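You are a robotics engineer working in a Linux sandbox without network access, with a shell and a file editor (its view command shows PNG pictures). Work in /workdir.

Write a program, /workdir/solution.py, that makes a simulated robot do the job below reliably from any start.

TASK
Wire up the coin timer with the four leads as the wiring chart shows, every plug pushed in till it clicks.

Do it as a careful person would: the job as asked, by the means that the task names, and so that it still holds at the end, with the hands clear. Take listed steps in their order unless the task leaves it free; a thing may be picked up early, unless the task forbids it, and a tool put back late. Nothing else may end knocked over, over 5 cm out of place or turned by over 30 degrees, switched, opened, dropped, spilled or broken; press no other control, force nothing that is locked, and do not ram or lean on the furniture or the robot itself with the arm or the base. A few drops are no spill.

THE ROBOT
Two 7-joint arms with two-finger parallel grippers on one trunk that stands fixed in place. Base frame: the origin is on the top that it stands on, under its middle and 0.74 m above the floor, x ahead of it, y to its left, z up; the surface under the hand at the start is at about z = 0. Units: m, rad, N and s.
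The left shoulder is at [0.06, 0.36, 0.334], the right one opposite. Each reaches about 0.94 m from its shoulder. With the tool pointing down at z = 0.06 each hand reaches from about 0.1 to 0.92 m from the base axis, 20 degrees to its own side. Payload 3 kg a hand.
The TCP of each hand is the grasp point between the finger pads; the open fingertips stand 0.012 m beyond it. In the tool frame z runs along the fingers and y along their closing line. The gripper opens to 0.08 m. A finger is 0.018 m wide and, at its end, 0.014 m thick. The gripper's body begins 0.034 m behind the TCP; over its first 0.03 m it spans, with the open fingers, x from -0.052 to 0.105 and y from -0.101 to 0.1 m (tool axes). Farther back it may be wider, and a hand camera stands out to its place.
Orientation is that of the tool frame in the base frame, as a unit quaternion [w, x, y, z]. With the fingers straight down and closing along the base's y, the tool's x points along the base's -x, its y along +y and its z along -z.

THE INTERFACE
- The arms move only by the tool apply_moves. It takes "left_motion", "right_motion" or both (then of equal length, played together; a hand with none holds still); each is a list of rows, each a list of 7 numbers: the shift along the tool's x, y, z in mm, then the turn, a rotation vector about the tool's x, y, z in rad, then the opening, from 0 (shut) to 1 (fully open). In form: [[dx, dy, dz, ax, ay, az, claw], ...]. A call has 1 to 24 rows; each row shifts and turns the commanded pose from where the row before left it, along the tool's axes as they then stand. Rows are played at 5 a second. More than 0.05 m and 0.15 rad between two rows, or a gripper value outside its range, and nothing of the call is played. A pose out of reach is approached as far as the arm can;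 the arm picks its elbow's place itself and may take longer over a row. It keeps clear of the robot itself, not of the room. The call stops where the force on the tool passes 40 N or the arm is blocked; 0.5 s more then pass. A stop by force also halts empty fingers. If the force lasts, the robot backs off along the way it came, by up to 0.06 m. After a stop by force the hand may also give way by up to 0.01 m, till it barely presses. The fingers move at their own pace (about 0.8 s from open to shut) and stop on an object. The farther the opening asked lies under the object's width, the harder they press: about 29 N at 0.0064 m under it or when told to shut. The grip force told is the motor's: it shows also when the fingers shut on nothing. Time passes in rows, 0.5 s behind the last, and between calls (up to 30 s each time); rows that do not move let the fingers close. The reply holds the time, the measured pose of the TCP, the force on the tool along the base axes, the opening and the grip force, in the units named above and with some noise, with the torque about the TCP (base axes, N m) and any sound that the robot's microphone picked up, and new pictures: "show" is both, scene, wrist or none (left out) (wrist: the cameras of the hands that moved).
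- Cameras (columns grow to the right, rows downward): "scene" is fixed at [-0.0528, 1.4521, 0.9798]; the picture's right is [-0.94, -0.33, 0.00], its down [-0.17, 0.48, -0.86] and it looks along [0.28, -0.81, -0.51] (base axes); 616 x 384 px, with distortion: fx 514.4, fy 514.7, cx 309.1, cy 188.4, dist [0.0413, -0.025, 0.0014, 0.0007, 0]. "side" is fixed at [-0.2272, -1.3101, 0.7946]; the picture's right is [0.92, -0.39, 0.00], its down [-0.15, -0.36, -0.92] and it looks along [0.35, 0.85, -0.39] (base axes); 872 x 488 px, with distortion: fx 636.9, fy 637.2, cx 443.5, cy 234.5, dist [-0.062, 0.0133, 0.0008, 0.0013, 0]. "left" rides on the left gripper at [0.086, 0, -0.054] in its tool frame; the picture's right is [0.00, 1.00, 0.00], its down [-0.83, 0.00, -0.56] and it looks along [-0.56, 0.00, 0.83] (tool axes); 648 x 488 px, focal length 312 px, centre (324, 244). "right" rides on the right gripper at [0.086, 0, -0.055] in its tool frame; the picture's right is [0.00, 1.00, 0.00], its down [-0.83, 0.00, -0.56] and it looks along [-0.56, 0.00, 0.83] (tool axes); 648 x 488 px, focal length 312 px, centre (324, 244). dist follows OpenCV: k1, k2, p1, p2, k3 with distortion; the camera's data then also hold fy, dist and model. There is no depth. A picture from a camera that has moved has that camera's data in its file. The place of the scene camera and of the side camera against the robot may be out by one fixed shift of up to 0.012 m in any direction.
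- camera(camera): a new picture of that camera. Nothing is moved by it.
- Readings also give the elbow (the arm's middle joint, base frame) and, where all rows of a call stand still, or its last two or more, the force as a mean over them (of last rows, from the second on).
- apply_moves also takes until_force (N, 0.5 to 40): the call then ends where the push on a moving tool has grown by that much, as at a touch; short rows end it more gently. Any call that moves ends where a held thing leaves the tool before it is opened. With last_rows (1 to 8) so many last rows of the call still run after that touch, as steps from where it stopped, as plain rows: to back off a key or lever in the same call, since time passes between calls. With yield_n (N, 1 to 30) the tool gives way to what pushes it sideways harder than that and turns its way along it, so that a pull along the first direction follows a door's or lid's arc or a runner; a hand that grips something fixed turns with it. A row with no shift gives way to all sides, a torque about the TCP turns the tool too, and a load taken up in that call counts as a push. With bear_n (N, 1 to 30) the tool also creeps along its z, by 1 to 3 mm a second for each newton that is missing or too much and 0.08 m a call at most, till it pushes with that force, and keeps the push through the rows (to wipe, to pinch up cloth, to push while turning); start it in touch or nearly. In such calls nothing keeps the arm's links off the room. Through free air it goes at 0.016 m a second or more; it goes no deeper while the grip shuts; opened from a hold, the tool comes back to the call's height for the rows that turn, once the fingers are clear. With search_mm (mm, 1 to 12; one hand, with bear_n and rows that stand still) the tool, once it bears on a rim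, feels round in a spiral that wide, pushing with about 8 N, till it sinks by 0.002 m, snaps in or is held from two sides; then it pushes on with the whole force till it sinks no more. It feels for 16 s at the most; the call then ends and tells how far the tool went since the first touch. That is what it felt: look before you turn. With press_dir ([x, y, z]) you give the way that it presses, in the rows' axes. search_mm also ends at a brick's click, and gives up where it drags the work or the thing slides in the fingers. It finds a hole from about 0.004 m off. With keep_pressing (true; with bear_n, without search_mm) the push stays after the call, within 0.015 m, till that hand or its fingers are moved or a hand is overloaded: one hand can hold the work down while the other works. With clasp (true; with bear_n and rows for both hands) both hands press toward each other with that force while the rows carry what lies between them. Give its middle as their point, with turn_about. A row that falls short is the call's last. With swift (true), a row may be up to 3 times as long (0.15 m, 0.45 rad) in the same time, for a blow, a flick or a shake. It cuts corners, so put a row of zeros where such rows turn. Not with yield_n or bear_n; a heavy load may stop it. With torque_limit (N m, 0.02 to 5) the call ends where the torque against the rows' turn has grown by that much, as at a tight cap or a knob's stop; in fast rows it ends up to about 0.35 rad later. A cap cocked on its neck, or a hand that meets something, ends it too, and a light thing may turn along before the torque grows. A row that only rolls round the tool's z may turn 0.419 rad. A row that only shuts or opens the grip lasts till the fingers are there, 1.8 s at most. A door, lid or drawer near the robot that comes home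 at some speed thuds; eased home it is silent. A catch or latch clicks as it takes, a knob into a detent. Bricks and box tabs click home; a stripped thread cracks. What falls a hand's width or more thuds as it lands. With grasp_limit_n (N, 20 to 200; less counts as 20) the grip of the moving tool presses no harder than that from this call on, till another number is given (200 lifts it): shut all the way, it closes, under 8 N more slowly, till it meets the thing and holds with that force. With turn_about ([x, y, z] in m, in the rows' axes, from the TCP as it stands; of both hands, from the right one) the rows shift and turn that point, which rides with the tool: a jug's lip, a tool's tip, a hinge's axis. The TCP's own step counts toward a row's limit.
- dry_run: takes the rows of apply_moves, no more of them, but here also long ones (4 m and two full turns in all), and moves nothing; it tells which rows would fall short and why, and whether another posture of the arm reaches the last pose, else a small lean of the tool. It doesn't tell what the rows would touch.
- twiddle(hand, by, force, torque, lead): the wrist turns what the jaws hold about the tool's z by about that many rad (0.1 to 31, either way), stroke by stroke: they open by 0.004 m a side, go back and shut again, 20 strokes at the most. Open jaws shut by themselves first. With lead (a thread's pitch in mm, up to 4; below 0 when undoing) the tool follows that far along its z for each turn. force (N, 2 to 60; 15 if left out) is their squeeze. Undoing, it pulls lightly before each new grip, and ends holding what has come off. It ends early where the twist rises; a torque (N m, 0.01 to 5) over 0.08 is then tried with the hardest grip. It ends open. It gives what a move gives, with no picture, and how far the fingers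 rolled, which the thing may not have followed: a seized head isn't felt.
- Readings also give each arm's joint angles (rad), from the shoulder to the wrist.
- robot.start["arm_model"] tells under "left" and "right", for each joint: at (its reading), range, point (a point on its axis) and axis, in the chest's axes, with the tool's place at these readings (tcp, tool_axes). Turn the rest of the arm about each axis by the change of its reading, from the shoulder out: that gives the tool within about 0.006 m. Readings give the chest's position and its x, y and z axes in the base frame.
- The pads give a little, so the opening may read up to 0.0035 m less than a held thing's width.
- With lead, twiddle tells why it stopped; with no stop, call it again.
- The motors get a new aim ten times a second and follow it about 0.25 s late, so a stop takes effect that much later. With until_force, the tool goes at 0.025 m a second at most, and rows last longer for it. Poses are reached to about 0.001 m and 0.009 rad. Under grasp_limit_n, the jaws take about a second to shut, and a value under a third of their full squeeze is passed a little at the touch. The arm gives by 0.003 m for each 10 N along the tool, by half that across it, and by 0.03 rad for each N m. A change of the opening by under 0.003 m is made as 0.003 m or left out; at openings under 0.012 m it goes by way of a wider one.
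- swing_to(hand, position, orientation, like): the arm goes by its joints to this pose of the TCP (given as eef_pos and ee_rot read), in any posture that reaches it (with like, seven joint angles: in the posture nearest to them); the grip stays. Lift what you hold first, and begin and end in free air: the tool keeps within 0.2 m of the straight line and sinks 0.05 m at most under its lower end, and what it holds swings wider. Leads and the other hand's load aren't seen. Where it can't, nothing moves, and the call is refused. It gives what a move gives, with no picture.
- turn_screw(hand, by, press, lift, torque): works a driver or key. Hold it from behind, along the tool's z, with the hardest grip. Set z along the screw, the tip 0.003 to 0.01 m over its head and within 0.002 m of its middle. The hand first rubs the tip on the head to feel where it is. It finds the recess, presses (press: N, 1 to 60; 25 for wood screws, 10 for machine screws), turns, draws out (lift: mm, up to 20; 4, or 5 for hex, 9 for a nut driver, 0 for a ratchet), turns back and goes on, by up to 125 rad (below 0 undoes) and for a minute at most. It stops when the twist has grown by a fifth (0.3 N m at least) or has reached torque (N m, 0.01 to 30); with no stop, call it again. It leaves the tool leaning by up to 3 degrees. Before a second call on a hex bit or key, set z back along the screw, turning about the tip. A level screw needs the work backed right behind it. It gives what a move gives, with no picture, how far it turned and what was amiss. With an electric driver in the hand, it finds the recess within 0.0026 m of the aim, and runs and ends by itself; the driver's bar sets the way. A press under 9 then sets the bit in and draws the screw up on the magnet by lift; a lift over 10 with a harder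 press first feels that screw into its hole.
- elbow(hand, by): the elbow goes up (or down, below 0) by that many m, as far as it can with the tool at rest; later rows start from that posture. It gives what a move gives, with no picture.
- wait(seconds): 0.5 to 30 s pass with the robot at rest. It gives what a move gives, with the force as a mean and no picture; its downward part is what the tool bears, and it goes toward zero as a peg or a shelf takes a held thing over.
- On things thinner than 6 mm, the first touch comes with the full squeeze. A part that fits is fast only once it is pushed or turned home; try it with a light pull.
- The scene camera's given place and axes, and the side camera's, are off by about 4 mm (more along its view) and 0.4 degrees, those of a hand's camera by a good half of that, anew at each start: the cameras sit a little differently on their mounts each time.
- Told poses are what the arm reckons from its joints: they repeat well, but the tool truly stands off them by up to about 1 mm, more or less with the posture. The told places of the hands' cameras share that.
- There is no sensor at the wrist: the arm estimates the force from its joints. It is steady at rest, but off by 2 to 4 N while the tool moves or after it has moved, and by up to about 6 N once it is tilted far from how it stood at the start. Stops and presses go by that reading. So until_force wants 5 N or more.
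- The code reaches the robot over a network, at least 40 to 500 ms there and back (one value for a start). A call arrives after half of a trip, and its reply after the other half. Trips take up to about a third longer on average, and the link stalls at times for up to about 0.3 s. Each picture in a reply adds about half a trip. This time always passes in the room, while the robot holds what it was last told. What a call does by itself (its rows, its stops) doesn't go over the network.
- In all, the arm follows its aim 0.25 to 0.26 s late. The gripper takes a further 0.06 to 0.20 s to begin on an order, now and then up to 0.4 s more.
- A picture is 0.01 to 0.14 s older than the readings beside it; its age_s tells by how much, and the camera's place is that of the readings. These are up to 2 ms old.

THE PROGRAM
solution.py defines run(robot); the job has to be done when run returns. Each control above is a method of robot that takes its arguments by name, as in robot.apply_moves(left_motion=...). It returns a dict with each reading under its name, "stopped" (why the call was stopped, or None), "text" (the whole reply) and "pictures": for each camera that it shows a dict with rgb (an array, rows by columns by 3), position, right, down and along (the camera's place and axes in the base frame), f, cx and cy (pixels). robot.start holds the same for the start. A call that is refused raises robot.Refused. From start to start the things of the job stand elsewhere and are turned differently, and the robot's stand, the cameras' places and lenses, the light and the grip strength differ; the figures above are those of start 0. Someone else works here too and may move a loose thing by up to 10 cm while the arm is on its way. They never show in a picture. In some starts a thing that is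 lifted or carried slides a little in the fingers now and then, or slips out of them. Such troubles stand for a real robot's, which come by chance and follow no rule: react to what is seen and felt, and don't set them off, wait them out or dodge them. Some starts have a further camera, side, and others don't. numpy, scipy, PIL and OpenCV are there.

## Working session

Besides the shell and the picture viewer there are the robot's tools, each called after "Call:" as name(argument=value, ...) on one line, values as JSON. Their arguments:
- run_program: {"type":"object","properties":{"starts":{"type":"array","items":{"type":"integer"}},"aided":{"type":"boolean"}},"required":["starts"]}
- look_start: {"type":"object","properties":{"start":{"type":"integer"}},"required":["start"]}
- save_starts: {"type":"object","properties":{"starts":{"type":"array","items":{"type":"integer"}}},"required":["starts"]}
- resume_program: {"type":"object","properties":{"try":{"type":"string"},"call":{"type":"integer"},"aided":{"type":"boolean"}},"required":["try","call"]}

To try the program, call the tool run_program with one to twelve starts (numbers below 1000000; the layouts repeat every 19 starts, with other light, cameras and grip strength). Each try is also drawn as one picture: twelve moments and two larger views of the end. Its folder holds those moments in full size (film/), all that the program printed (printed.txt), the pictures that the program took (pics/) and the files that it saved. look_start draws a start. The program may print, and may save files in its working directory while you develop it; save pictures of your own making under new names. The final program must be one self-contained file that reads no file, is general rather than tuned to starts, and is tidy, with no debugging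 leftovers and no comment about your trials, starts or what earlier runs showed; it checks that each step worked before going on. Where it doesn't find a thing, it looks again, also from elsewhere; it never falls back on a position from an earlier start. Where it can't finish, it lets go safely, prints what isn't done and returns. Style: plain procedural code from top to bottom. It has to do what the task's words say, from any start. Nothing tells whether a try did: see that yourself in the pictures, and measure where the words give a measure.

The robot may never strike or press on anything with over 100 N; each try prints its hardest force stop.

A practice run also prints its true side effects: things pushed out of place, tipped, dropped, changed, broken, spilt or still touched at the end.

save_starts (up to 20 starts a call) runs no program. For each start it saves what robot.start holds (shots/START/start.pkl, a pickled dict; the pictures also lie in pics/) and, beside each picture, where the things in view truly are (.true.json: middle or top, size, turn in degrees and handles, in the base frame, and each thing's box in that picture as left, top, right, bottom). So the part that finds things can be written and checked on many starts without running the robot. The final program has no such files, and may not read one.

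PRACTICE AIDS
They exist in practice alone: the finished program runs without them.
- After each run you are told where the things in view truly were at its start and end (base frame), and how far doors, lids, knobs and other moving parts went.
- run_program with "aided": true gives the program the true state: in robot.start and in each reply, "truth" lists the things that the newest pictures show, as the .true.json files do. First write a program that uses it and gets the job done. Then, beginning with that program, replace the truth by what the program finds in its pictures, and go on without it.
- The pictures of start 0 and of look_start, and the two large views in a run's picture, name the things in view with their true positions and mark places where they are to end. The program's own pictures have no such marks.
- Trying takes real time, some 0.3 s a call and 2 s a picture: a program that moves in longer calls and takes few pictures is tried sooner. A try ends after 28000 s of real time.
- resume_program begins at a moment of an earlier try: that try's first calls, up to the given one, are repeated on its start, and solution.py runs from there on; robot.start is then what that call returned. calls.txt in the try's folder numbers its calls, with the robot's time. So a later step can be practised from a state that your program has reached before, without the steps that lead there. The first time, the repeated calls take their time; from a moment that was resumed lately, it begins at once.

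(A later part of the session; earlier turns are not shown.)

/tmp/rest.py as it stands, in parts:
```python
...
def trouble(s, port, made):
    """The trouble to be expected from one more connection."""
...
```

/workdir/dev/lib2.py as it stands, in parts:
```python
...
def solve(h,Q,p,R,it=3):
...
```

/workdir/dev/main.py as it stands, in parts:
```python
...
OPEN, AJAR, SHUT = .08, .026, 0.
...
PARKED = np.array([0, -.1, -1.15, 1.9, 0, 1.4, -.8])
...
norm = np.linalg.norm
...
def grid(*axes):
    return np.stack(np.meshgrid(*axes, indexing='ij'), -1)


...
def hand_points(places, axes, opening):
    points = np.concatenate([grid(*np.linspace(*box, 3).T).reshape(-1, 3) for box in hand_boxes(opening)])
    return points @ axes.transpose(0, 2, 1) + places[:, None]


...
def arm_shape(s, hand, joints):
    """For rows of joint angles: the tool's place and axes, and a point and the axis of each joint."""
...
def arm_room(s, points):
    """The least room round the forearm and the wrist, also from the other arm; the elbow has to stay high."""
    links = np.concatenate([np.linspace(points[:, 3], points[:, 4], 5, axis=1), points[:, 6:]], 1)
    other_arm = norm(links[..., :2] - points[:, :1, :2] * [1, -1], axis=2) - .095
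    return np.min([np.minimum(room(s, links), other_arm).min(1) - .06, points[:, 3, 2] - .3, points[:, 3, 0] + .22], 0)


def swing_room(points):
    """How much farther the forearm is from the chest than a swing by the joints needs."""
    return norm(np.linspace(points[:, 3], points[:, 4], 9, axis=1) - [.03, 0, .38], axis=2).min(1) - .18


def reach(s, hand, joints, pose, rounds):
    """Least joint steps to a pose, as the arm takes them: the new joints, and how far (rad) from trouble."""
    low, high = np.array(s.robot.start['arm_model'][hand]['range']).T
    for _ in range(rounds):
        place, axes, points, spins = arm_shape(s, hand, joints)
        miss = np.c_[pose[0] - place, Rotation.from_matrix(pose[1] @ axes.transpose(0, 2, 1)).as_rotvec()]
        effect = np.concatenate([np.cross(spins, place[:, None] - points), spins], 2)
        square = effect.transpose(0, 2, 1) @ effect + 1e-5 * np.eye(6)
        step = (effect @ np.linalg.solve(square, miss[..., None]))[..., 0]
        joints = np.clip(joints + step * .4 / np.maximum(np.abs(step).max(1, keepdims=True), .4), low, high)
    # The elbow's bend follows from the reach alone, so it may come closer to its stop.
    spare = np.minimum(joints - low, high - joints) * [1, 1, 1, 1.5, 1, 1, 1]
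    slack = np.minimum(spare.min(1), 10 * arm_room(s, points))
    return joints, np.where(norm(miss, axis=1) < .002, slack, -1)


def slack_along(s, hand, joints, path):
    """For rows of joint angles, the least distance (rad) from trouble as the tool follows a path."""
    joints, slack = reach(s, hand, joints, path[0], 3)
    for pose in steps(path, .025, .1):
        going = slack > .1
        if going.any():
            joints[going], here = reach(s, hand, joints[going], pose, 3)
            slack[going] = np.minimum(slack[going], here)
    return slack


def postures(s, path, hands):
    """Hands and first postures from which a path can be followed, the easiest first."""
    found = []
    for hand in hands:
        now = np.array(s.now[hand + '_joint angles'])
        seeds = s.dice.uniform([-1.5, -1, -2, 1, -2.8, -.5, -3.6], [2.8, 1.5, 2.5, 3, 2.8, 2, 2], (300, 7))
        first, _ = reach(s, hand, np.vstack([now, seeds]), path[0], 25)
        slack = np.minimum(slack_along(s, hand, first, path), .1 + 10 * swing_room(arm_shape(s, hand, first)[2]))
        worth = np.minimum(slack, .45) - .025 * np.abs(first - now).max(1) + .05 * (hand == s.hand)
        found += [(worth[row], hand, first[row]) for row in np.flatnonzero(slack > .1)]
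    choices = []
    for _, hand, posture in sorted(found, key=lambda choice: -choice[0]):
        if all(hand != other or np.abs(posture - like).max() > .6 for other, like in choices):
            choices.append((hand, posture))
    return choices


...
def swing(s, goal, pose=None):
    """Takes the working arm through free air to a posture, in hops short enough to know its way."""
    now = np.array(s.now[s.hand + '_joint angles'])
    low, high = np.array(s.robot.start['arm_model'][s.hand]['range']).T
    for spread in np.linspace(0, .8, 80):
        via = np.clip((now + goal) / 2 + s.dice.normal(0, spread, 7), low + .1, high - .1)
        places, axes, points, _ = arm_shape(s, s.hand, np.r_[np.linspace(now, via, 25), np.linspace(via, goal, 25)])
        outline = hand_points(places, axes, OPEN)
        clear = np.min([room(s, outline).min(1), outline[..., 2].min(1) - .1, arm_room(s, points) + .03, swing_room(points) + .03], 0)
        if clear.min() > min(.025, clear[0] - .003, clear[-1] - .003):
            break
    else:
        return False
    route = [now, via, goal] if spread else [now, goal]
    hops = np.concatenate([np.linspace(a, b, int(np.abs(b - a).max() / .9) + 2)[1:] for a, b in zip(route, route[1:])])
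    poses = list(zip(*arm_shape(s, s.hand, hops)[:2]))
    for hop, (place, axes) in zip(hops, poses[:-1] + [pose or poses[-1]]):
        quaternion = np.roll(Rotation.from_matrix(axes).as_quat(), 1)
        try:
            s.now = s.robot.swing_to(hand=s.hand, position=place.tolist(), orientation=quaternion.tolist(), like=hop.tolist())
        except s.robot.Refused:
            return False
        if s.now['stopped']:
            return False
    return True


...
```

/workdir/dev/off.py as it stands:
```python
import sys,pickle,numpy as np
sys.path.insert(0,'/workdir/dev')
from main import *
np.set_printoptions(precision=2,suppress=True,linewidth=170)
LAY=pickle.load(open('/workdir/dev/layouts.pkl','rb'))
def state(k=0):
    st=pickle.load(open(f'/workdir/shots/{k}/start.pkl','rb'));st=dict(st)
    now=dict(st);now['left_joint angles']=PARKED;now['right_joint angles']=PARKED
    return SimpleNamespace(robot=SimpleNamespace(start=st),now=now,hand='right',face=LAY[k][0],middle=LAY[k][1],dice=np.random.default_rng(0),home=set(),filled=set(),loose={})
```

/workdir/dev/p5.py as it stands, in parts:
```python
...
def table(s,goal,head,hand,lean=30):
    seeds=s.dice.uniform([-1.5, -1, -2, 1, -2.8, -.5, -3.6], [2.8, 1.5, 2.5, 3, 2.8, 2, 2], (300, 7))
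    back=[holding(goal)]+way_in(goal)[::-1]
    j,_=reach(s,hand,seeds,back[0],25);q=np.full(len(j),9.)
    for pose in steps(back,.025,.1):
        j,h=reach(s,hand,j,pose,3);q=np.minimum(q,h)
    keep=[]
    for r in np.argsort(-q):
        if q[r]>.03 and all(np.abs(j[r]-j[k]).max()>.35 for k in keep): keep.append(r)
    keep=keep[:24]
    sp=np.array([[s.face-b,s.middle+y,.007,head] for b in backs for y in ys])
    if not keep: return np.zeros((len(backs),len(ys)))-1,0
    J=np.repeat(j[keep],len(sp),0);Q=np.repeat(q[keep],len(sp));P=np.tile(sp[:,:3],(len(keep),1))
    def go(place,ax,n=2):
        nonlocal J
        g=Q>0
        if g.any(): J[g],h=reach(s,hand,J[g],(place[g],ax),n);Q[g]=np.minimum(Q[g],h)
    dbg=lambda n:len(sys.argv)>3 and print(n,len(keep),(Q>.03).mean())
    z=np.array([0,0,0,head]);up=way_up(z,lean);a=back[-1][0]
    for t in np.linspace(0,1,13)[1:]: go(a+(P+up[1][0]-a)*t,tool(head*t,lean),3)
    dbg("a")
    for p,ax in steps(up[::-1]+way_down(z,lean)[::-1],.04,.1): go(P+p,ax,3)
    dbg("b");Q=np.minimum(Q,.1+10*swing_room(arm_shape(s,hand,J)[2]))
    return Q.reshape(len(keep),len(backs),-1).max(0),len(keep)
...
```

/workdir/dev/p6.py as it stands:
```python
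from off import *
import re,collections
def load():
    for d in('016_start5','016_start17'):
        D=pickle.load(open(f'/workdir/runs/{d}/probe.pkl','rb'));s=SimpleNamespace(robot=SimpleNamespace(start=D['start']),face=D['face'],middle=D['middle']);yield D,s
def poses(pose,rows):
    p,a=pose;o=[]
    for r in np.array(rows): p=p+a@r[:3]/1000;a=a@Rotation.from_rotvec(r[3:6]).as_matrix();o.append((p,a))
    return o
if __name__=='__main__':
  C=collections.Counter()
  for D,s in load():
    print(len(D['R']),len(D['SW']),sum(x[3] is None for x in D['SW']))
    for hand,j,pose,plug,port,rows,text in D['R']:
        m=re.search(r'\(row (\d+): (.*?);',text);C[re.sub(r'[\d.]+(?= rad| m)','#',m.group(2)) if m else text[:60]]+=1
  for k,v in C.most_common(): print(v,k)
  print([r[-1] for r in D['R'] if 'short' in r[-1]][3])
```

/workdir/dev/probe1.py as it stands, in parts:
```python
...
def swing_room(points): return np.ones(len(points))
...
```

```bash
cd /workdir/dev; cat > p10.py <<'E'
from p6 import *
def feats(s,hand,q):
    pl,ax,p,_=arm_shape(s,hand,q[None]);p=p[0];m=[1,1 if hand=='left' else -1,1]
    L=np.concatenate([np.linspace(p[1],p[3],8),np.linspace(p[3],p[4],12),np.linspace(p[4],p[6],3)])
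    H=hand_points(pl,ax,OPEN)[0]
    o=arm_shape(s,'left' if hand=='right' else 'right',PARKED[None])[2][0];OL=np.concatenate([np.linspace(o[0]*[1,1,0],o[0],10),np.linspace(o[0],o[2],10),np.linspace(o[3],o[4],10)])
    k=norm(L-[.03,0,.38],axis=1).argmin()
    return 'tcp %s elbow %s near %s | link-other %.2f hand-other %.2f'%((pl[0]*m*100).round().astype(int),(p[3]*m*100).round().astype(int),(L[k]*m*100).round().astype(int),norm(L[:,None]-OL,axis=2).min(),norm(H[:,None]-OL,axis=2).min())
for D,s in load():
    for hand,j,like,got,msg in D['SW']:
        q=np.array(like);p=arm_shape(s,hand,q[None])
        if got is None: print('REF',hand[0],q[:4].round(1),feats(s,hand,q))
        elif (swing_room(p[2])[0]<-.04 or p[0][0,1]*(1 if hand=='right' else -1)>.2): print('ok ',hand[0],q[:4].round(1),feats(s,hand,np.array(got)),'dev %.1f'%np.abs(got-q).max())
E
python p10.py | sort | cut -c1-150
```

```text
REF l [-0.5 -1.5  1.6  2.9] tcp [36 21 16] elbow [-17  13  37] near [ 1 14 35] | link-other 0.50 hand-other 0.50
REF l [-1.3  0.4  2.2  2.9] tcp [21  5 16] elbow [15 42 64] near [19 11 31] | link-other 0.44 hand-other 0.34
REF r [ 1.5  0.7 -0.3  1.6] tcp [ 34 -30  16] elbow [11 10 52] near [15  1 48] | link-other 0.23 hand-other 0.16
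REF r [ 1.5  0.9 -0.4  1.2] tcp [ 31 -34  16] elbow [10  6 47] near [12  0 45] | link-other 0.18 hand-other 0.12
REF r [ 1.6  0.5 -0.3  1.8] tcp [ 27 -29  21] elbow [ 9 14 57] near [15 -1 50] | link-other 0.22 hand-other 0.12
REF r [ 1.6  0.5 -0.4  1.9] tcp [ 29 -25  16] elbow [ 8 13 57] near [14 -1 47] | link-other 0.22 hand-other 0.13
REF r [ 1.8  0.8 -0.6  1.6] tcp [ 34 -32  16] elbow [ 6  9 51] near [11  1 46] | link-other 0.23 hand-other 0.14
REF r [ 1.9  0.8 -0.7  1.6] tcp [ 26 -30  16] elbow [ 2  9 52] near [ 7 -2 46] | link-other 0.17 hand-other 0.09
REF r [ 1.9  0.8 -0.7  1.8] tcp [ 29 -32  16] elbow [ 2 10 52] near [ 9 -1 45] | link-other 0.20 hand-other 0.10
REF r [-1.2 -0.7  2.4  1.8] tcp [ 29 -26  16] elbow [ 3 11 54] near [ 9  0 47] | link-other 0.21 hand-other 0.12
REF r [-1.3 -0.8  2.4  1.6] tcp [ 33 -29  16] elbow [ 5  8 51] near [10  0 46] | link-other 0.22 hand-other 0.16
REF r [-1.3 -0.8  2.4  1.7] tcp [ 33 -29  16] elbow [ 4  9 52] near [11 -2 45] | link-other 0.23 hand-other 0.15
REF r [-1.4 -0.8  2.5  1.4] tcp [ 29 -31  16] elbow [ 5  8 50] near [ 9 -2 46] | link-other 0.17 hand-other 0.11
REF r [1.3 0.8 0.1 1.4] tcp [ 29 -34  16] elbow [13  9 51] near [16  0 47] | link-other 0.19 hand-other 0.10
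ok  l [ 0.8 -0.1  0.6  2.1] tcp [ 21 -24  43] elbow [ 6 30 65] near [14  0 59] | link-other 0.23 hand-other 0.12 dev 0.1
ok  l [ 1.8  0.4 -0.6  2.2] tcp [ 26 -20  16] elbow [ 6 17 60] near [15  1 44] | link-other 0.24 hand-other 0.14 dev 0.0
ok  l [ 2.2  0.5 -1.1  2.3] tcp [ 32 -11  16] elbow [ 0 17 59] near [14  2 44] | link-other 0.32 hand-other 0.23 dev 0.0
ok  l [ 2.2  0.6 -1.   2.2] tcp [ 31 -17  16] elbow [-1 15 57] near [10  2 44] | link-other 0.29 hand-other 0.18 dev 0.0
ok  l [-0.  -0.3  1.3  2.1] tcp [ 20 -21  38] elbow [-1 28 64] near [10 -1 56] | link-other 0.21 hand-other 0.11 dev 0.0
ok  l [-0.2 -1.   1.5  2.8] tcp [29  8 16] elbow [-17  22  52] near [ 9 11 37] | link-other 0.45 hand-other 0.36 dev 0.0
ok  l [-0.4 -0.3  1.6  2.7] tcp [ 26 -14  27] elbow [ 0 25 64] near [13  9 39] | link-other 0.32 hand-other 0.21 dev 0.1
ok  l [-0.5 -0.2  1.8  2.6] tcp [35 -6 28] elbow [ 1 24 63] near [13  7 39] | link-other 0.40 hand-other 0.35 dev 0.1
ok  l [-0.6 -0.7  1.6  2.6] tcp [36  5 16] elbow [-7 17 57] near [12 10 42] | link-other 0.44 hand-other 0.37 dev 0.0
ok  l [-0.7 -0.2  1.9  2.6] tcp [35  4 22] elbow [ 3 24 64] near [13  5 40] | link-other 0.39 hand-other 0.37 dev 0.0
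ok  l [-0.7 -0.6  1.8  2.4] tcp [33 -6 16] elbow [-5 17 57] near [11  5 42] | link-other 0.37 hand-other 0.26 dev 0.0
ok  l [-0.8 -0.2  2.1  2.5] tcp [24  9 16] elbow [ 4 24 64] near [14  4 40] | link-other 0.37 hand-other 0.37 dev 0.0
ok  l [-0.8 -0.5  2.1  2.2] tcp [ 24 -15  16] elbow [-2 17 59] near [ 8  0 44] | link-other 0.25 hand-other 0.14 dev 0.0
ok  r [ 0.2 -0.1  0.9  1.7] tcp [ 31 -22  60] elbow [ 6 29 65] near [ 6 33 47] | link-other 0.32 hand-other 0.21 dev 0.0
ok  r [ 0.4 -0.   0.9  2.6] tcp [24  7 16] elbow [ 8 28 65] near [14  5 39] | link-other 0.39 hand-other 0.36 dev 0.1
ok  r [ 0.4 -0.3  0.9  2.6] tcp [21 -7 24] elbow [-1 33 65] near [13  4 42] | link-other 0.33 hand-other 0.23 dev 0.0
ok  r [ 1.3  0.5 -0.2  1.9] tcp [ 34 -22  15] elbow [13 15 58] near [20  2 47] | link-other 0.31 hand-other 0.22 dev 0.0
ok  r [ 1.3  0.7 -0.1  1.5] tcp [ 36 -30  16] elbow [14 11 52] near [18  2 48] | link-other 0.26 hand-other 0.18 dev 0.0
ok  r [ 1.6  0.4 -0.4  2.1] tcp [ 29 -21  16] elbow [ 8 17 60] near [16 -1 44] | link-other 0.25 hand-other 0.14 dev 0.0
ok  r [ 1.7  0.7 -0.6  1.7] tcp [ 36 -25  16] elbow [ 7 11 54] near [14  0 47] | link-other 0.27 hand-other 0.19 dev 0.0
ok  r [ 2.   0.3 -0.8  2.3] tcp [ 25 -13  16] elbow [ 4 20 62] near [14  0 43] | link-other 0.27 hand-other 0.17 dev 0.0
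ok  r [ 2.1  0.4 -0.9  2.2] tcp [ 29 -14  16] elbow [ 3 18 60] near [14  2 45] | link-other 0.28 hand-other 0.17 dev 0.0
ok  r [ 2.4  0.5 -1.2  2.3] tcp [ 27 -11  16] elbow [-2 19 60] near [12  1 42] | link-other 0.29 hand-other 0.19 dev 0.0
ok  r [ 2.4  0.5 -1.3  2.4] tcp [31 -7 16] elbow [-1 19 60] near [14  4 42] | link-other 0.35 hand-other 0.25 dev 0.0
ok  r [ 2.6  0.7 -1.4  2.5] tcp [31 -3 16] elbow [-8 18 56] near [ 9  6 42] | link-other 0.38 hand-other 0.28 dev 0.0
ok  r [-0.  -0.1  1.2  1.8] tcp [ 30 -23  52] elbow [ 6 28 65] near [15  5 66] | link-other 0.28 hand-other 0.18 dev 0.0
ok  r [-0.1 -0.5  1.5  2.7] tcp [21 -3 16] elbow [-8 26 61] near [ 9  5 38] | link-other 0.34 hand-other 0.23 dev 0.0
ok  r [-0.2 -0.5  1.5  2.8] tcp [25 -1 16] elbow [-6 26 62] near [12  8 37] | link-other 0.39 hand-other 0.29 dev 0.0
ok  r [-0.2 -1.   1.5  2.9] tcp [28  8 16] elbow [-18  23  51] near [ 8 12 36] | link-other 0.46 hand-other 0.37 dev 0.0
ok  r [-0.2 -1.   1.6  2.8] tcp [29  5 16] elbow [-17  23  53] near [ 8 11 36] | link-other 0.45 hand-other 0.37 dev 0.1
ok  r [-0.3 -0.1  1.7  2.6] tcp [22  6 16] elbow [ 7 28 65] near [12  2 36] | link-other 0.38 hand-other 0.35 dev 0.1
ok  r [-0.3 -0.2  1.5  2. ] tcp [ 24 -25  42] elbow [ 3 26 64] near [12  0 58] | link-other 0.22 hand-other 0.14 dev 0.0
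ok  r [-0.4  0.2  1.6  2.6] tcp [24 -6 17] elbow [13 30 65] near [16  3 37] | link-other 0.40 hand-other 0.28 dev 0.0
ok  r [-0.5 -0.3  1.7  1.5] tcp [ 26 -29  63] elbow [ 1 24 63] near [ 7  7 67] | link-other 0.21 hand-other 0.12 dev 0.0
ok  r [-0.7  0.1  2.   2.7] tcp [24  9 16] elbow [12 31 65] near [14  5 36] | link-other 0.42 hand-other 0.38 dev 0.1
ok  r [-0.7 -0.4  1.8  1.8] tcp [ 30 -26  43] elbow [ 0 21 62] near [10  2 60] | link-other 0.25 hand-other 0.15 dev 0.0
ok  r [-0.7 -0.5  1.8  1.7] tcp [ 30 -25  44] elbow [-3 18 59] near [ 6  2 59] | link-other 0.23 hand-other 0.15 dev 0.0
ok  r [-0.9 -0.5  2.1  2.3] tcp [ 29 -17  16] elbow [-1 16 58] near [11  1 43] | link-other 0.28 hand-other 0.17 dev 0.0
ok  r [-1.1 -0.6  2.3  2.1] tcp [ 29 -21  16] elbow [ 0 14 57] near [10  0 44] | link-other 0.25 hand-other 0.14 dev 0.1
ok  r [0.1 0.  1.1 1.5] tcp [ 35 -25  65] elbow [11 28 65] near [ 8 33 47] | link-other 0.34 hand-other 0.23 dev 0.1
ok  r [0.1 0.1 1.4 2.5] tcp [22 -1 19] elbow [ 9 28 65] near [12 -2 39] | link-other 0.35 hand-other 0.29 dev 0.1
ok  r [0.3 0.2 1.  1.4] tcp [ 40 -27  61] elbow [15 26 63] near [10 32 46] | link-other 0.36 hand-other 0.26 dev 0.0
ok  r [0.5 0.1 0.6 1.7] tcp [ 36 -23  47] elbow [13 27 64] near [23  8 63] | link-other 0.37 hand-other 0.25 dev 0.0
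ok  r [0.5 0.1 0.8 1.9] tcp [ 27 -26  38] elbow [12 26 64] near [19 -1 57] | link-other 0.24 hand-other 0.14 dev 0.0
ok  r [0.6 0.1 0.7 2.5] tcp [25  4 17] elbow [10 27 64] near [16  2 40] | link-other 0.37 hand-other 0.34 dev 0.0
ok  r [0.6 0.2 0.6 1.8] tcp [ 31 -26  38] elbow [13 25 63] near [21  1 58] | link-other 0.27 hand-other 0.17 dev 0.0
ok  r [0.7 0.4 0.5 1.5] tcp [ 40 -29  42] elbow [18 22 60] near [23  8 59] | link-other 0.35 hand-other 0.25 dev 0.0
ok  r [0.7 0.9 0.8 1.5] tcp [ 31 -33  16] elbow [24 13 49] near [25  0 44] | link-other 0.22 hand-other 0.13 dev 0.0
ok  r [0.9 0.5 0.3 1.9] tcp [ 33 -22  17] elbow [18 18 58] near [23  0 47] | link-other 0.28 hand-other 0.18 dev 0.0
ok  r [1.  0.3 0.1 1.6] tcp [ 33 -28  36] elbow [14 20 61] near [21  4 58] | link-other 0.30 hand-other 0.19 dev 0.0
ok  r [1.  0.3 0.2 2. ] tcp [ 30 -21  21] elbow [14 20 61] near [21 -1 48] | link-other 0.26 hand-other 0.17 dev 0.0
ok  r [1.1 0.8 0.2 1.4] tcp [ 37 -35  21] elbow [17 11 51] near [20  1 48] | link-other 0.25 hand-other 0.17 dev 0.0
ok  r [1.3 0.5 0.1 1.8] tcp [ 26 -26  16] elbow [13 15 57] near [17 -3 46] | link-other 0.20 hand-other 0.10 dev 0.0
```

```bash
cd /workdir/dev; cat > p11.py <<'E'
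from p6 import *
import glob
def L(s,hand,q):
    p=arm_shape(s,hand,np.array([q]))[2][0]*[1,1 if hand=='right' else -1,1]
    return np.concatenate([np.linspace(p[3],p[4],12),np.linspace(p[4],p[6],3)])
R=[];A=[]
for D,s in load():
    for hand,j,like,got,msg in D['SW']:
        if got is None:
            if like[3]<2.8: R.append(L(s,hand,like))
        else: A.append(L(s,hand,got))
for d in sorted(glob.glob('/workdir/runs/015_*')):
    T=open(d+'/log.txt').read().split('\n')
    for a,l in zip(T,T[1:]):
        if 'swing failed' in l and 'refused' in a:
            hand=l.split('swing failed ')[1].split()[0];q0,q1=[np.array(eval(x)) for x in re.findall(r'\[.*?\]',l)]
            if q1[3]<2.8: R.append(L(s,hand,q1))
R=np.array(R);A=np.array(A);print(len(R),len(A));o=[]
for c in grid(np.arange(-.1,.21,.02),np.arange(-.1,.45,.02),np.arange(.2,.7,.02)).reshape(-1,3):
    r=norm(R-c,axis=2).min(1);a=norm(A-c,axis=2).min(1)
    t=np.sort(r)+1e-4;e=(r[:,None]>t).sum(0)+(a[:,None]<t).sum(0);o.append((e.min(),*c.round(2),t[e.argmin()].round(3)))
for x in sorted(o)[:12]: print(np.array(x))
E
python p11.py
```

```text
50 200
[1.   0.16 0.14 0.4  0.06]
[1.   0.16 0.16 0.4  0.07]
[1.   0.16 0.18 0.38 0.07]
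[1.   0.16 0.2  0.38 0.09]
[1.   0.16 0.22 0.36 0.1 ]
[1.   0.18 0.16 0.38 0.05]
[1.   0.18 0.16 0.4  0.05]
[1.   0.18 0.18 0.38 0.06]
[1.   0.18 0.18 0.4  0.07]
[1.   0.18 0.2  0.38 0.07]
[2.   0.12 0.22 0.4  0.13]
[2.   0.12 0.3  0.34 0.17]
```

```bash
cd /workdir/dev; python - <<'E'
t=open('main.py').read()
a=t.index('def swing_room(');b=t.index('def slack_along(')
t=t[:a]+'''def swing_room(points):
    """How much farther the forearm is from the other arm's shoulder than a swing by the joints needs."""
    shoulder = points[:, :1] * [1, -1, 1] + np.sign(points[:, :1, 1:2]) * Y * .15 + [.08, 0, .06]
    return norm(np.linspace(points[:, 3], points[:, 4], 9, axis=1) - shoulder, axis=2).min(1) - .115


def reach(s, hand, joints, pose, rounds):
    """Least joint steps to a pose, as the arm takes them: the new joints, and how far (rad) from trouble."""
    low, high = np.array(s.robot.start['arm_model'][hand]['range']).T
    free = np.ones(joints.shape, bool)
    for _ in range(rounds):
        place, axes, points, spins = arm_shape(s, hand, joints)
        miss = np.c_[pose[0] - place, Rotation.from_matrix(pose[1] @ axes.transpose(0, 2, 1)).as_rotvec()]
        effect = np.concatenate([np.cross(spins, place[:, None] - points), spins], 2) * free[..., None]
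        square = effect.transpose(0, 2, 1) @ effect + 1e-5 * np.eye(6)
        step = (effect @ np.linalg.solve(square, miss[..., None]))[..., 0]
        joints = np.clip(joints + step * .4 / np.maximum(np.abs(step).max(1, keepdims=True), .4), low, high)
        free = (free & (joints > low) & (joints < high)) | (rounds > 5)
    # The other joints make up for one at its stop, but a folded elbow brings the hand to its own arm.
    spare = np.minimum(joints - low, high - joints).min(1)
    slack = np.min([.11 + .75 * spare, 1.5 * (high[3] - .04 - joints[:, 3]), 10 * arm_room(s, points) + .05], 0)
    return joints, np.where(norm(miss, axis=1) < .002, slack, -1)


'''+t[b:]
t=t.replace("joints[going], here = reach(s, hand, joints[going], pose, 3)","joints[going], here = reach(s, hand, joints[going], pose, 4)")
t=t.replace("        slack = np.minimum(slack_along(s, hand, first, path), .1 + 10 * swing_room(arm_shape(s, hand, first)[2]))\n","        first = first[(slack > .16) & (swing_room(arm_shape(s, hand, first)[2]) > 0) & (first[:, 3] < 2.87)]\n        slack = slack_along(s, hand, first, path) if len(first) else np.zeros(0)\n")
t=t.replace("first, _ = reach(s, hand, np.vstack([now, seeds]), path[0], 25)","first, slack = reach(s, hand, np.vstack([now, seeds]), path[0], 25)")
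t=t.replace("swing_room(points) + .03]","swing_room(points) + .025]")
open('main.py','w').write(t)
p=open('p5.py').read()
p=p.replace("reach(s,hand,j,pose,3)","reach(s,hand,j,pose,4)").replace("lean),3)","lean),4)").replace("ax,3)","ax,4)").replace("Q=np.minimum(Q,.1+10*swing_room(arm_shape(s,hand,J)[2]))","Q=np.minimum(Q,np.where((swing_room(arm_shape(s,hand,J)[2])>0)&(J[:,3]<2.87),9,0))").replace("l>.1","l>.14").replace("r>.1","r>.14").replace("l>.03","l>.1").replace("r>.03","r>.1")
open('p5.py','w').write(p)
E
cat > p12.py <<'E'
from p6 import *
C=collections.Counter();ar=0
for D,s in load():
    for hand,j,pose,plug,port,rows,text in D['R']:
        q=slack_along(s,hand,np.array([j]),[pose]+poses(pose,rows))[0];C['<.1' if q<=.1 else '<.12' if q<.12 else '<.2' if q<.2 else '>.2','short' in text]+=1
print(sorted(C.items()))
E
export OMP_NUM_THREADS=1; python p12.py; (python p5.py 5,8 0,2,5,7 > /tmp/a.txt 2>&1 & python p5.py 0,17 0,2,5,7 > /tmp/b.txt 2>&1; wait); cat /tmp/a.txt /tmp/b.txt | sed 's/middle.*//'
```

```text
[(('<.1', False), 193), (('<.1', True), 231), (('<.12', False), 50), (('<.12', True), 8), (('<.2', False), 22), (('>.2', False), 48)]
5 POWER SUPPLY 
LLLl....lllllllllllllllllll..  ....llllllllllll.............  .llllllllllll................  
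Llll.....llllllllllll........  .....llllllllllll............  llllll.llllll................  
ll........lllllllllll........  .......lll.llllll............  .llllll..llll................  
l..........llllllllll........  ........lllllllll............  .....llll.lll................  
.............llll............  .............llll............  .......ll...l................  
5 COIN ACCEPTOR 
....RRRRRRRBBBBBBBBRRRRRlll..  ...RRBBBRRRRRRRRRRRRRr.......  .lBRRBBBBBRRRRRRRRRr.........  
ll..RRRRRRRRRRRBBBBRRRR..ll..  ...RRRRRRRRRRRRRRRRRRr.......  lLRRBRRRBBBRRRRRRRrr.........  
.....RRRrRRRRRRRBBBRRR.......  ....RRRRRRRRRRRRRRRRR........  llRRBBBBRBRRRRRRRRr..........  
...........RRRRRRRRRRR.......  ....RRRRRRRRRRRRRRRRR........  ..RRRRRRRRRRRRRRRRr..........  
...........lRRRRRRRRR........  .........RRRRRRRRRRR.........  ....RRRRRRRRRRRRRRr..........  
5 LID LOCK 
.......RRRRRBBBBBBBBBBBBBBB..  .........RRRRBRRBBBBBBBBBBBB.  ....ll.l..rRRRBBBBBBBBBBBBBB.  
.........RRRBBBBBBBBBBBBBBL..  ...........RRRBRBBBBBBBBBBBB.  ............rRRBBBBBBBBBBBBL.  
..........RBBBBBBBBBBBBBBBL..  ............RRRBBBBBBBBBBBBB.  .............rRRBBBBBBBBBBLL.  
...........RBBBBBBBBBBBBBBB..  .............RBBBBBBBBBBLBBB.  ..............rRRBBBBBBBBBLL.  
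...........lBBBBBBBBBBBBBBL..  .............lRRBBBBBBBBLBBL.  ...............rrRRBBBBBBLLL.  
5 WATER VALVE 
..............llLLLLLLLBBBB..  ..............lllllLLLLLLLBB.  ...l.l.........LLLLLLLLLLLLL.  
...............llLLLLLLBBBB..  ................lllLLLLLLLBB.  ................LLLLLLLLLLLL.  
................llLLLLLBBBB..  .................llLLLLLLLBB.  .................LLLLLLLLLLL.  
..................LLLLLBBBB..  .................lllLLLLLLBB.  ..................LLLLLLLLLL.  
...................LLLLLBBB..  ..................llLLLLLLLL.  ...................LLLLLLLLL.  
8 POWER SUPPLY 
LLLlLL....lllllllllllllllll..  Ll....llllllllllll...........  ...llllllllllll..............  
LllLll.....llllllllllll......  Ll.....llllllllllll..........  llllllll.llllll..............  
llll........lllllllllll......  Ll.......lll.llllll..........  ...llllll..llll..............  
lll.............lllllll......  l...........lllllll..........  .......ll.l.lll..............  
Ll................l..........  ...............llll..........  ..............l..............  
8 COIN ACCEPTOR 
ll....RRRRRRRRRRRRRRRRRll....  L....RRRRRRRRRRRRRRRRr.......  ..llRRRRRRRRRRRRRRRR.........  
llll..rRRRRRRRRRRRRRRRRr.....  .....RRRRRRRRRRRRRRRRR.......  lLLlRRRRRRRRRRRRRRRR.........  
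llll...RRrRrRRRRRRRRRRR......  .....RRRRRRRRRRRRRRRRr.......  ...lRRRRRRRRRRRRRRRR.........  
lll..........RRRRRRRRRRr.....  ......RRRRRRRRRRRRRRR........  ....RRRRRRRRRRRRRRRR.........  
ll...........lRRRRRRRRRr.....  ...........RRRRRRRRRR........  .....RRRRRRRRRRRRRRR.........  
8 LID LOCK 
.........RRRRBBBBBBBBBBBBBB..  ...........RRRRBRRBBBBBBBBBB.  ....lllll...RRRRRBBBBBBBBBBB.  
...........RRBBBBBBBBBBBBBB..  .............RRRRRBBBBBBBBBB.  ..............rRRRBBBBBBBBBL.  
............RRBBBBBBBBBBBBB..  ..............RRRRRBBBBBBBLB.  ...............rRRBBBBBBBBBL.  
.............RBBBBBBBBBBBBB..  ...............RRRBBBBBBBBLB.  ................rRRBBBBBBBBB.  
.............lBBBBBBBBBBBBB..  ...............lBBBBBBBBBLLB.  .................rRRRBBBBBBL.  
8 WATER VALVE 
................LLLLLBBBBBB..  .................llllLLLLLLB.  ....llllll.......LLLLLLLLLLL.  
.................lLLLLBBBBB..  ..................lllLLLLLLB.  ..................LLLLLLLLLL.  
..................lLLLBBBBB..  ...................llLLLLLLB.  ...................LLLLLLLLL.  
....................LLLBBBB..  ...................llLLLLLLL.  ....................LLLLLLLL.  
....................LLLLBBB..  ....................llLLLLLL.  .....................LLLLLLL.  
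0 POWER SUPPLY 
..RRRRRRRRRRRRRRRRRRRR.......  .RRRRRRRRRRRRRRRRRRr.........  RRRRRRRRRRRRRRRRRRr..........  
..RRRRRRRRRRRRRRRRRRR........  .RRRRRRRRRRRRRRRRRRr.........  RRRRRRRRRRRRRRRRRRr..........  
...RRRrRRRRRRRRRRRRR.........  .RRRRRRRRRRRRRRRRRRr.........  RRRRRRRRRRRRRRRRRRR..........  
.........RRRRRRRRRRR.........  ..rRRRRRRRRRRRRRRRR..........  rRRRRRRRRRRRRRRRRRR..........  
.........lRRRRlRRRR..........  .......RRRRRRRRRRR...........  .RRRRRRRRRRRRRRRRRRr.........  
0 COIN ACCEPTOR 
..RRRRRRRRBBBBBBBRRRRRlllll..  .RRRRBBRBBBBBRRRRRRr.........  RRBBBBBBRRRRRRRRrr...........  
..RRRRRRRRBBBBBBBRRRR..llll..  .RRRBRBRRRRRRRRRRRRr.........  BBBBRRBBBRRRRRRRrr...........  
...rRRrRRRRRBBBBBRRRr........  .rRRRRRRRRRRRRRRRRRr.........  RRBBBBRRRRRRRRRrr............  
.........RRRBBBBBRRR.........  ..rrrRRRRRRRRRRRRRR..........  rRRRRRRRRRRRRRRr.............  
.........lRRBRRRRRRr.........  .......RRRRRRRRRRR...........  ..rrRRRRRRRRRRRrr.r..........  
0 LID LOCK 
.....RRRRRRBBBBBBBBBBBBBBBB..  .......rRRRBRRRBBBBBBBBBBBBB.  ........rRRRRRRRRRRRBBBBBBLL.  
.......RRRRRRBBBBBBBBBBBBLB..  .........RRRBRBBBBBBBBBBBBBB.  ..........RRRRRRRRRRBBBBBLLL.  
........RRRRRRRBBBBBBBBBBBB..  ..........RRRBBBBBBBBBBLBBBB.  ...........rRRBRRRRRBBBBLLLL.  
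.........RRRRRRRBBBBBBBBLBL..  ...........RRRBBBBBBBBLLBBBB.  ............rrrLlRRRBBBBLLLL.  
.........lRRRRRRRBBBBBBBBLr..  ............BBBBBBBBBBLLBBBB.  .............rrrrlRRRBBLLLLL.  
0 WATER VALVE 
.............lLLLLLLLLBBBBB..  ............lllllLLLLLLBBBBB.  ...............LLLLLLLLLLLLL.  
.............llLLLLLLLLLLLL..  ..............lllLLLLLLBBBBB.  ...............LLLLLLLLLLLLL.  
..............llLLLLLLLLLLL..  ...............llLLLLLLBBBBL.  ...............LLLLLLLLLLLLL.  
................LLLLLLLLLLL..  ...............llLLLLLLBBBLL.  ................LLLLLLLLLLLL.  
.................LLLLLLLLBr..  ................llLLLLLLBLLL.  .................LLLLLLLLLLL.  
17 POWER SUPPLY 
.RRrRrRRRRRRRRRRrRR..........  RRRRRRRRRRRRRRRRR............  RRRRRRRRRRRRRrrr..r..........  
.......RRRRRRRRRrR...........  rrRRRRRRRRRRRRRRR............  RRRRRRRRRRRRRrrr.............  
........RRRRRRRrRR...........  .....RRRRRRRRRRR.............  rRRRRRRRRRRRRrrrr............  
........RRRRRRR.r............  ......RRRRRRRRRR.............  ....RRRRRRRRRrrrr............  
.........RRRRRrrr............  .......RRRRRRRRR.............  .....RRRRRRRRRrrr............  
17 COIN ACCEPTOR 
.....RRRRBBBBBBRl.R..........  ..rlRRBBBBBRRRRRR............  BBBRRRRRRRRRRRr..............  
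.......RRBRBBBBRlR...........  ....lRRRBBBRRRRRR............  .lRRRRRRRRRRRR...............  
.......lRBRRRRRrrr...........  .....lRRRBRRRRRR.............  ...RRRRRRRRRRr...............  
........RRRRRRlrr............  ......lRRRRRRRRR.............  ....lRRRRRRRRR...............  
........lRRRRRlrr............  .......RRRRRRRRR.............  .....RRRRRRRRRr..............  
17 LID LOCK 
..............LLLBBBBBBBBLr..  ...............LLLLLLBBBBBBL.  ..................lLLLBLLLBB.  
..............LLLBBBBBBBBr...  ................LLLLBBBBBBBr.  ..................lLLBLLLLBB.  
...............LLLBBBBBBr....  ................LLLLLLBBBBr..  ..................lLLLLLLLLB.  
...............LLLLBBBBB.....  ................LLLLLLBBBB...  ..................lLLLLLLLLr.  
...............LLLLBBLLL.....  .................LLLLLLLL....  ..................LLLLLLLLL..  
17 WATER VALVE 
.............lLLLLLLLLLLLLL..  .............lllLLLLLBBBBLLL.  ...............llllLLLLLLLLL.  
..............LLLLLLLLLLLr...  .............lllllLLLLLLLLLl.  ...............llllLLLLLLLLL.  
...............LLLLLLLLLr....  ..............lllLLLLLLLLLl..  ...............llllLLLLLLLLL.  
...............LLLLLLLLL.....  ...............lLlLLLLLLLL...  ...............llllLLLLLLLLl.  
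...............LLLlLLLLL.....  ...............llLLLLLLLL....  ................llllLLLLLLL..  
```

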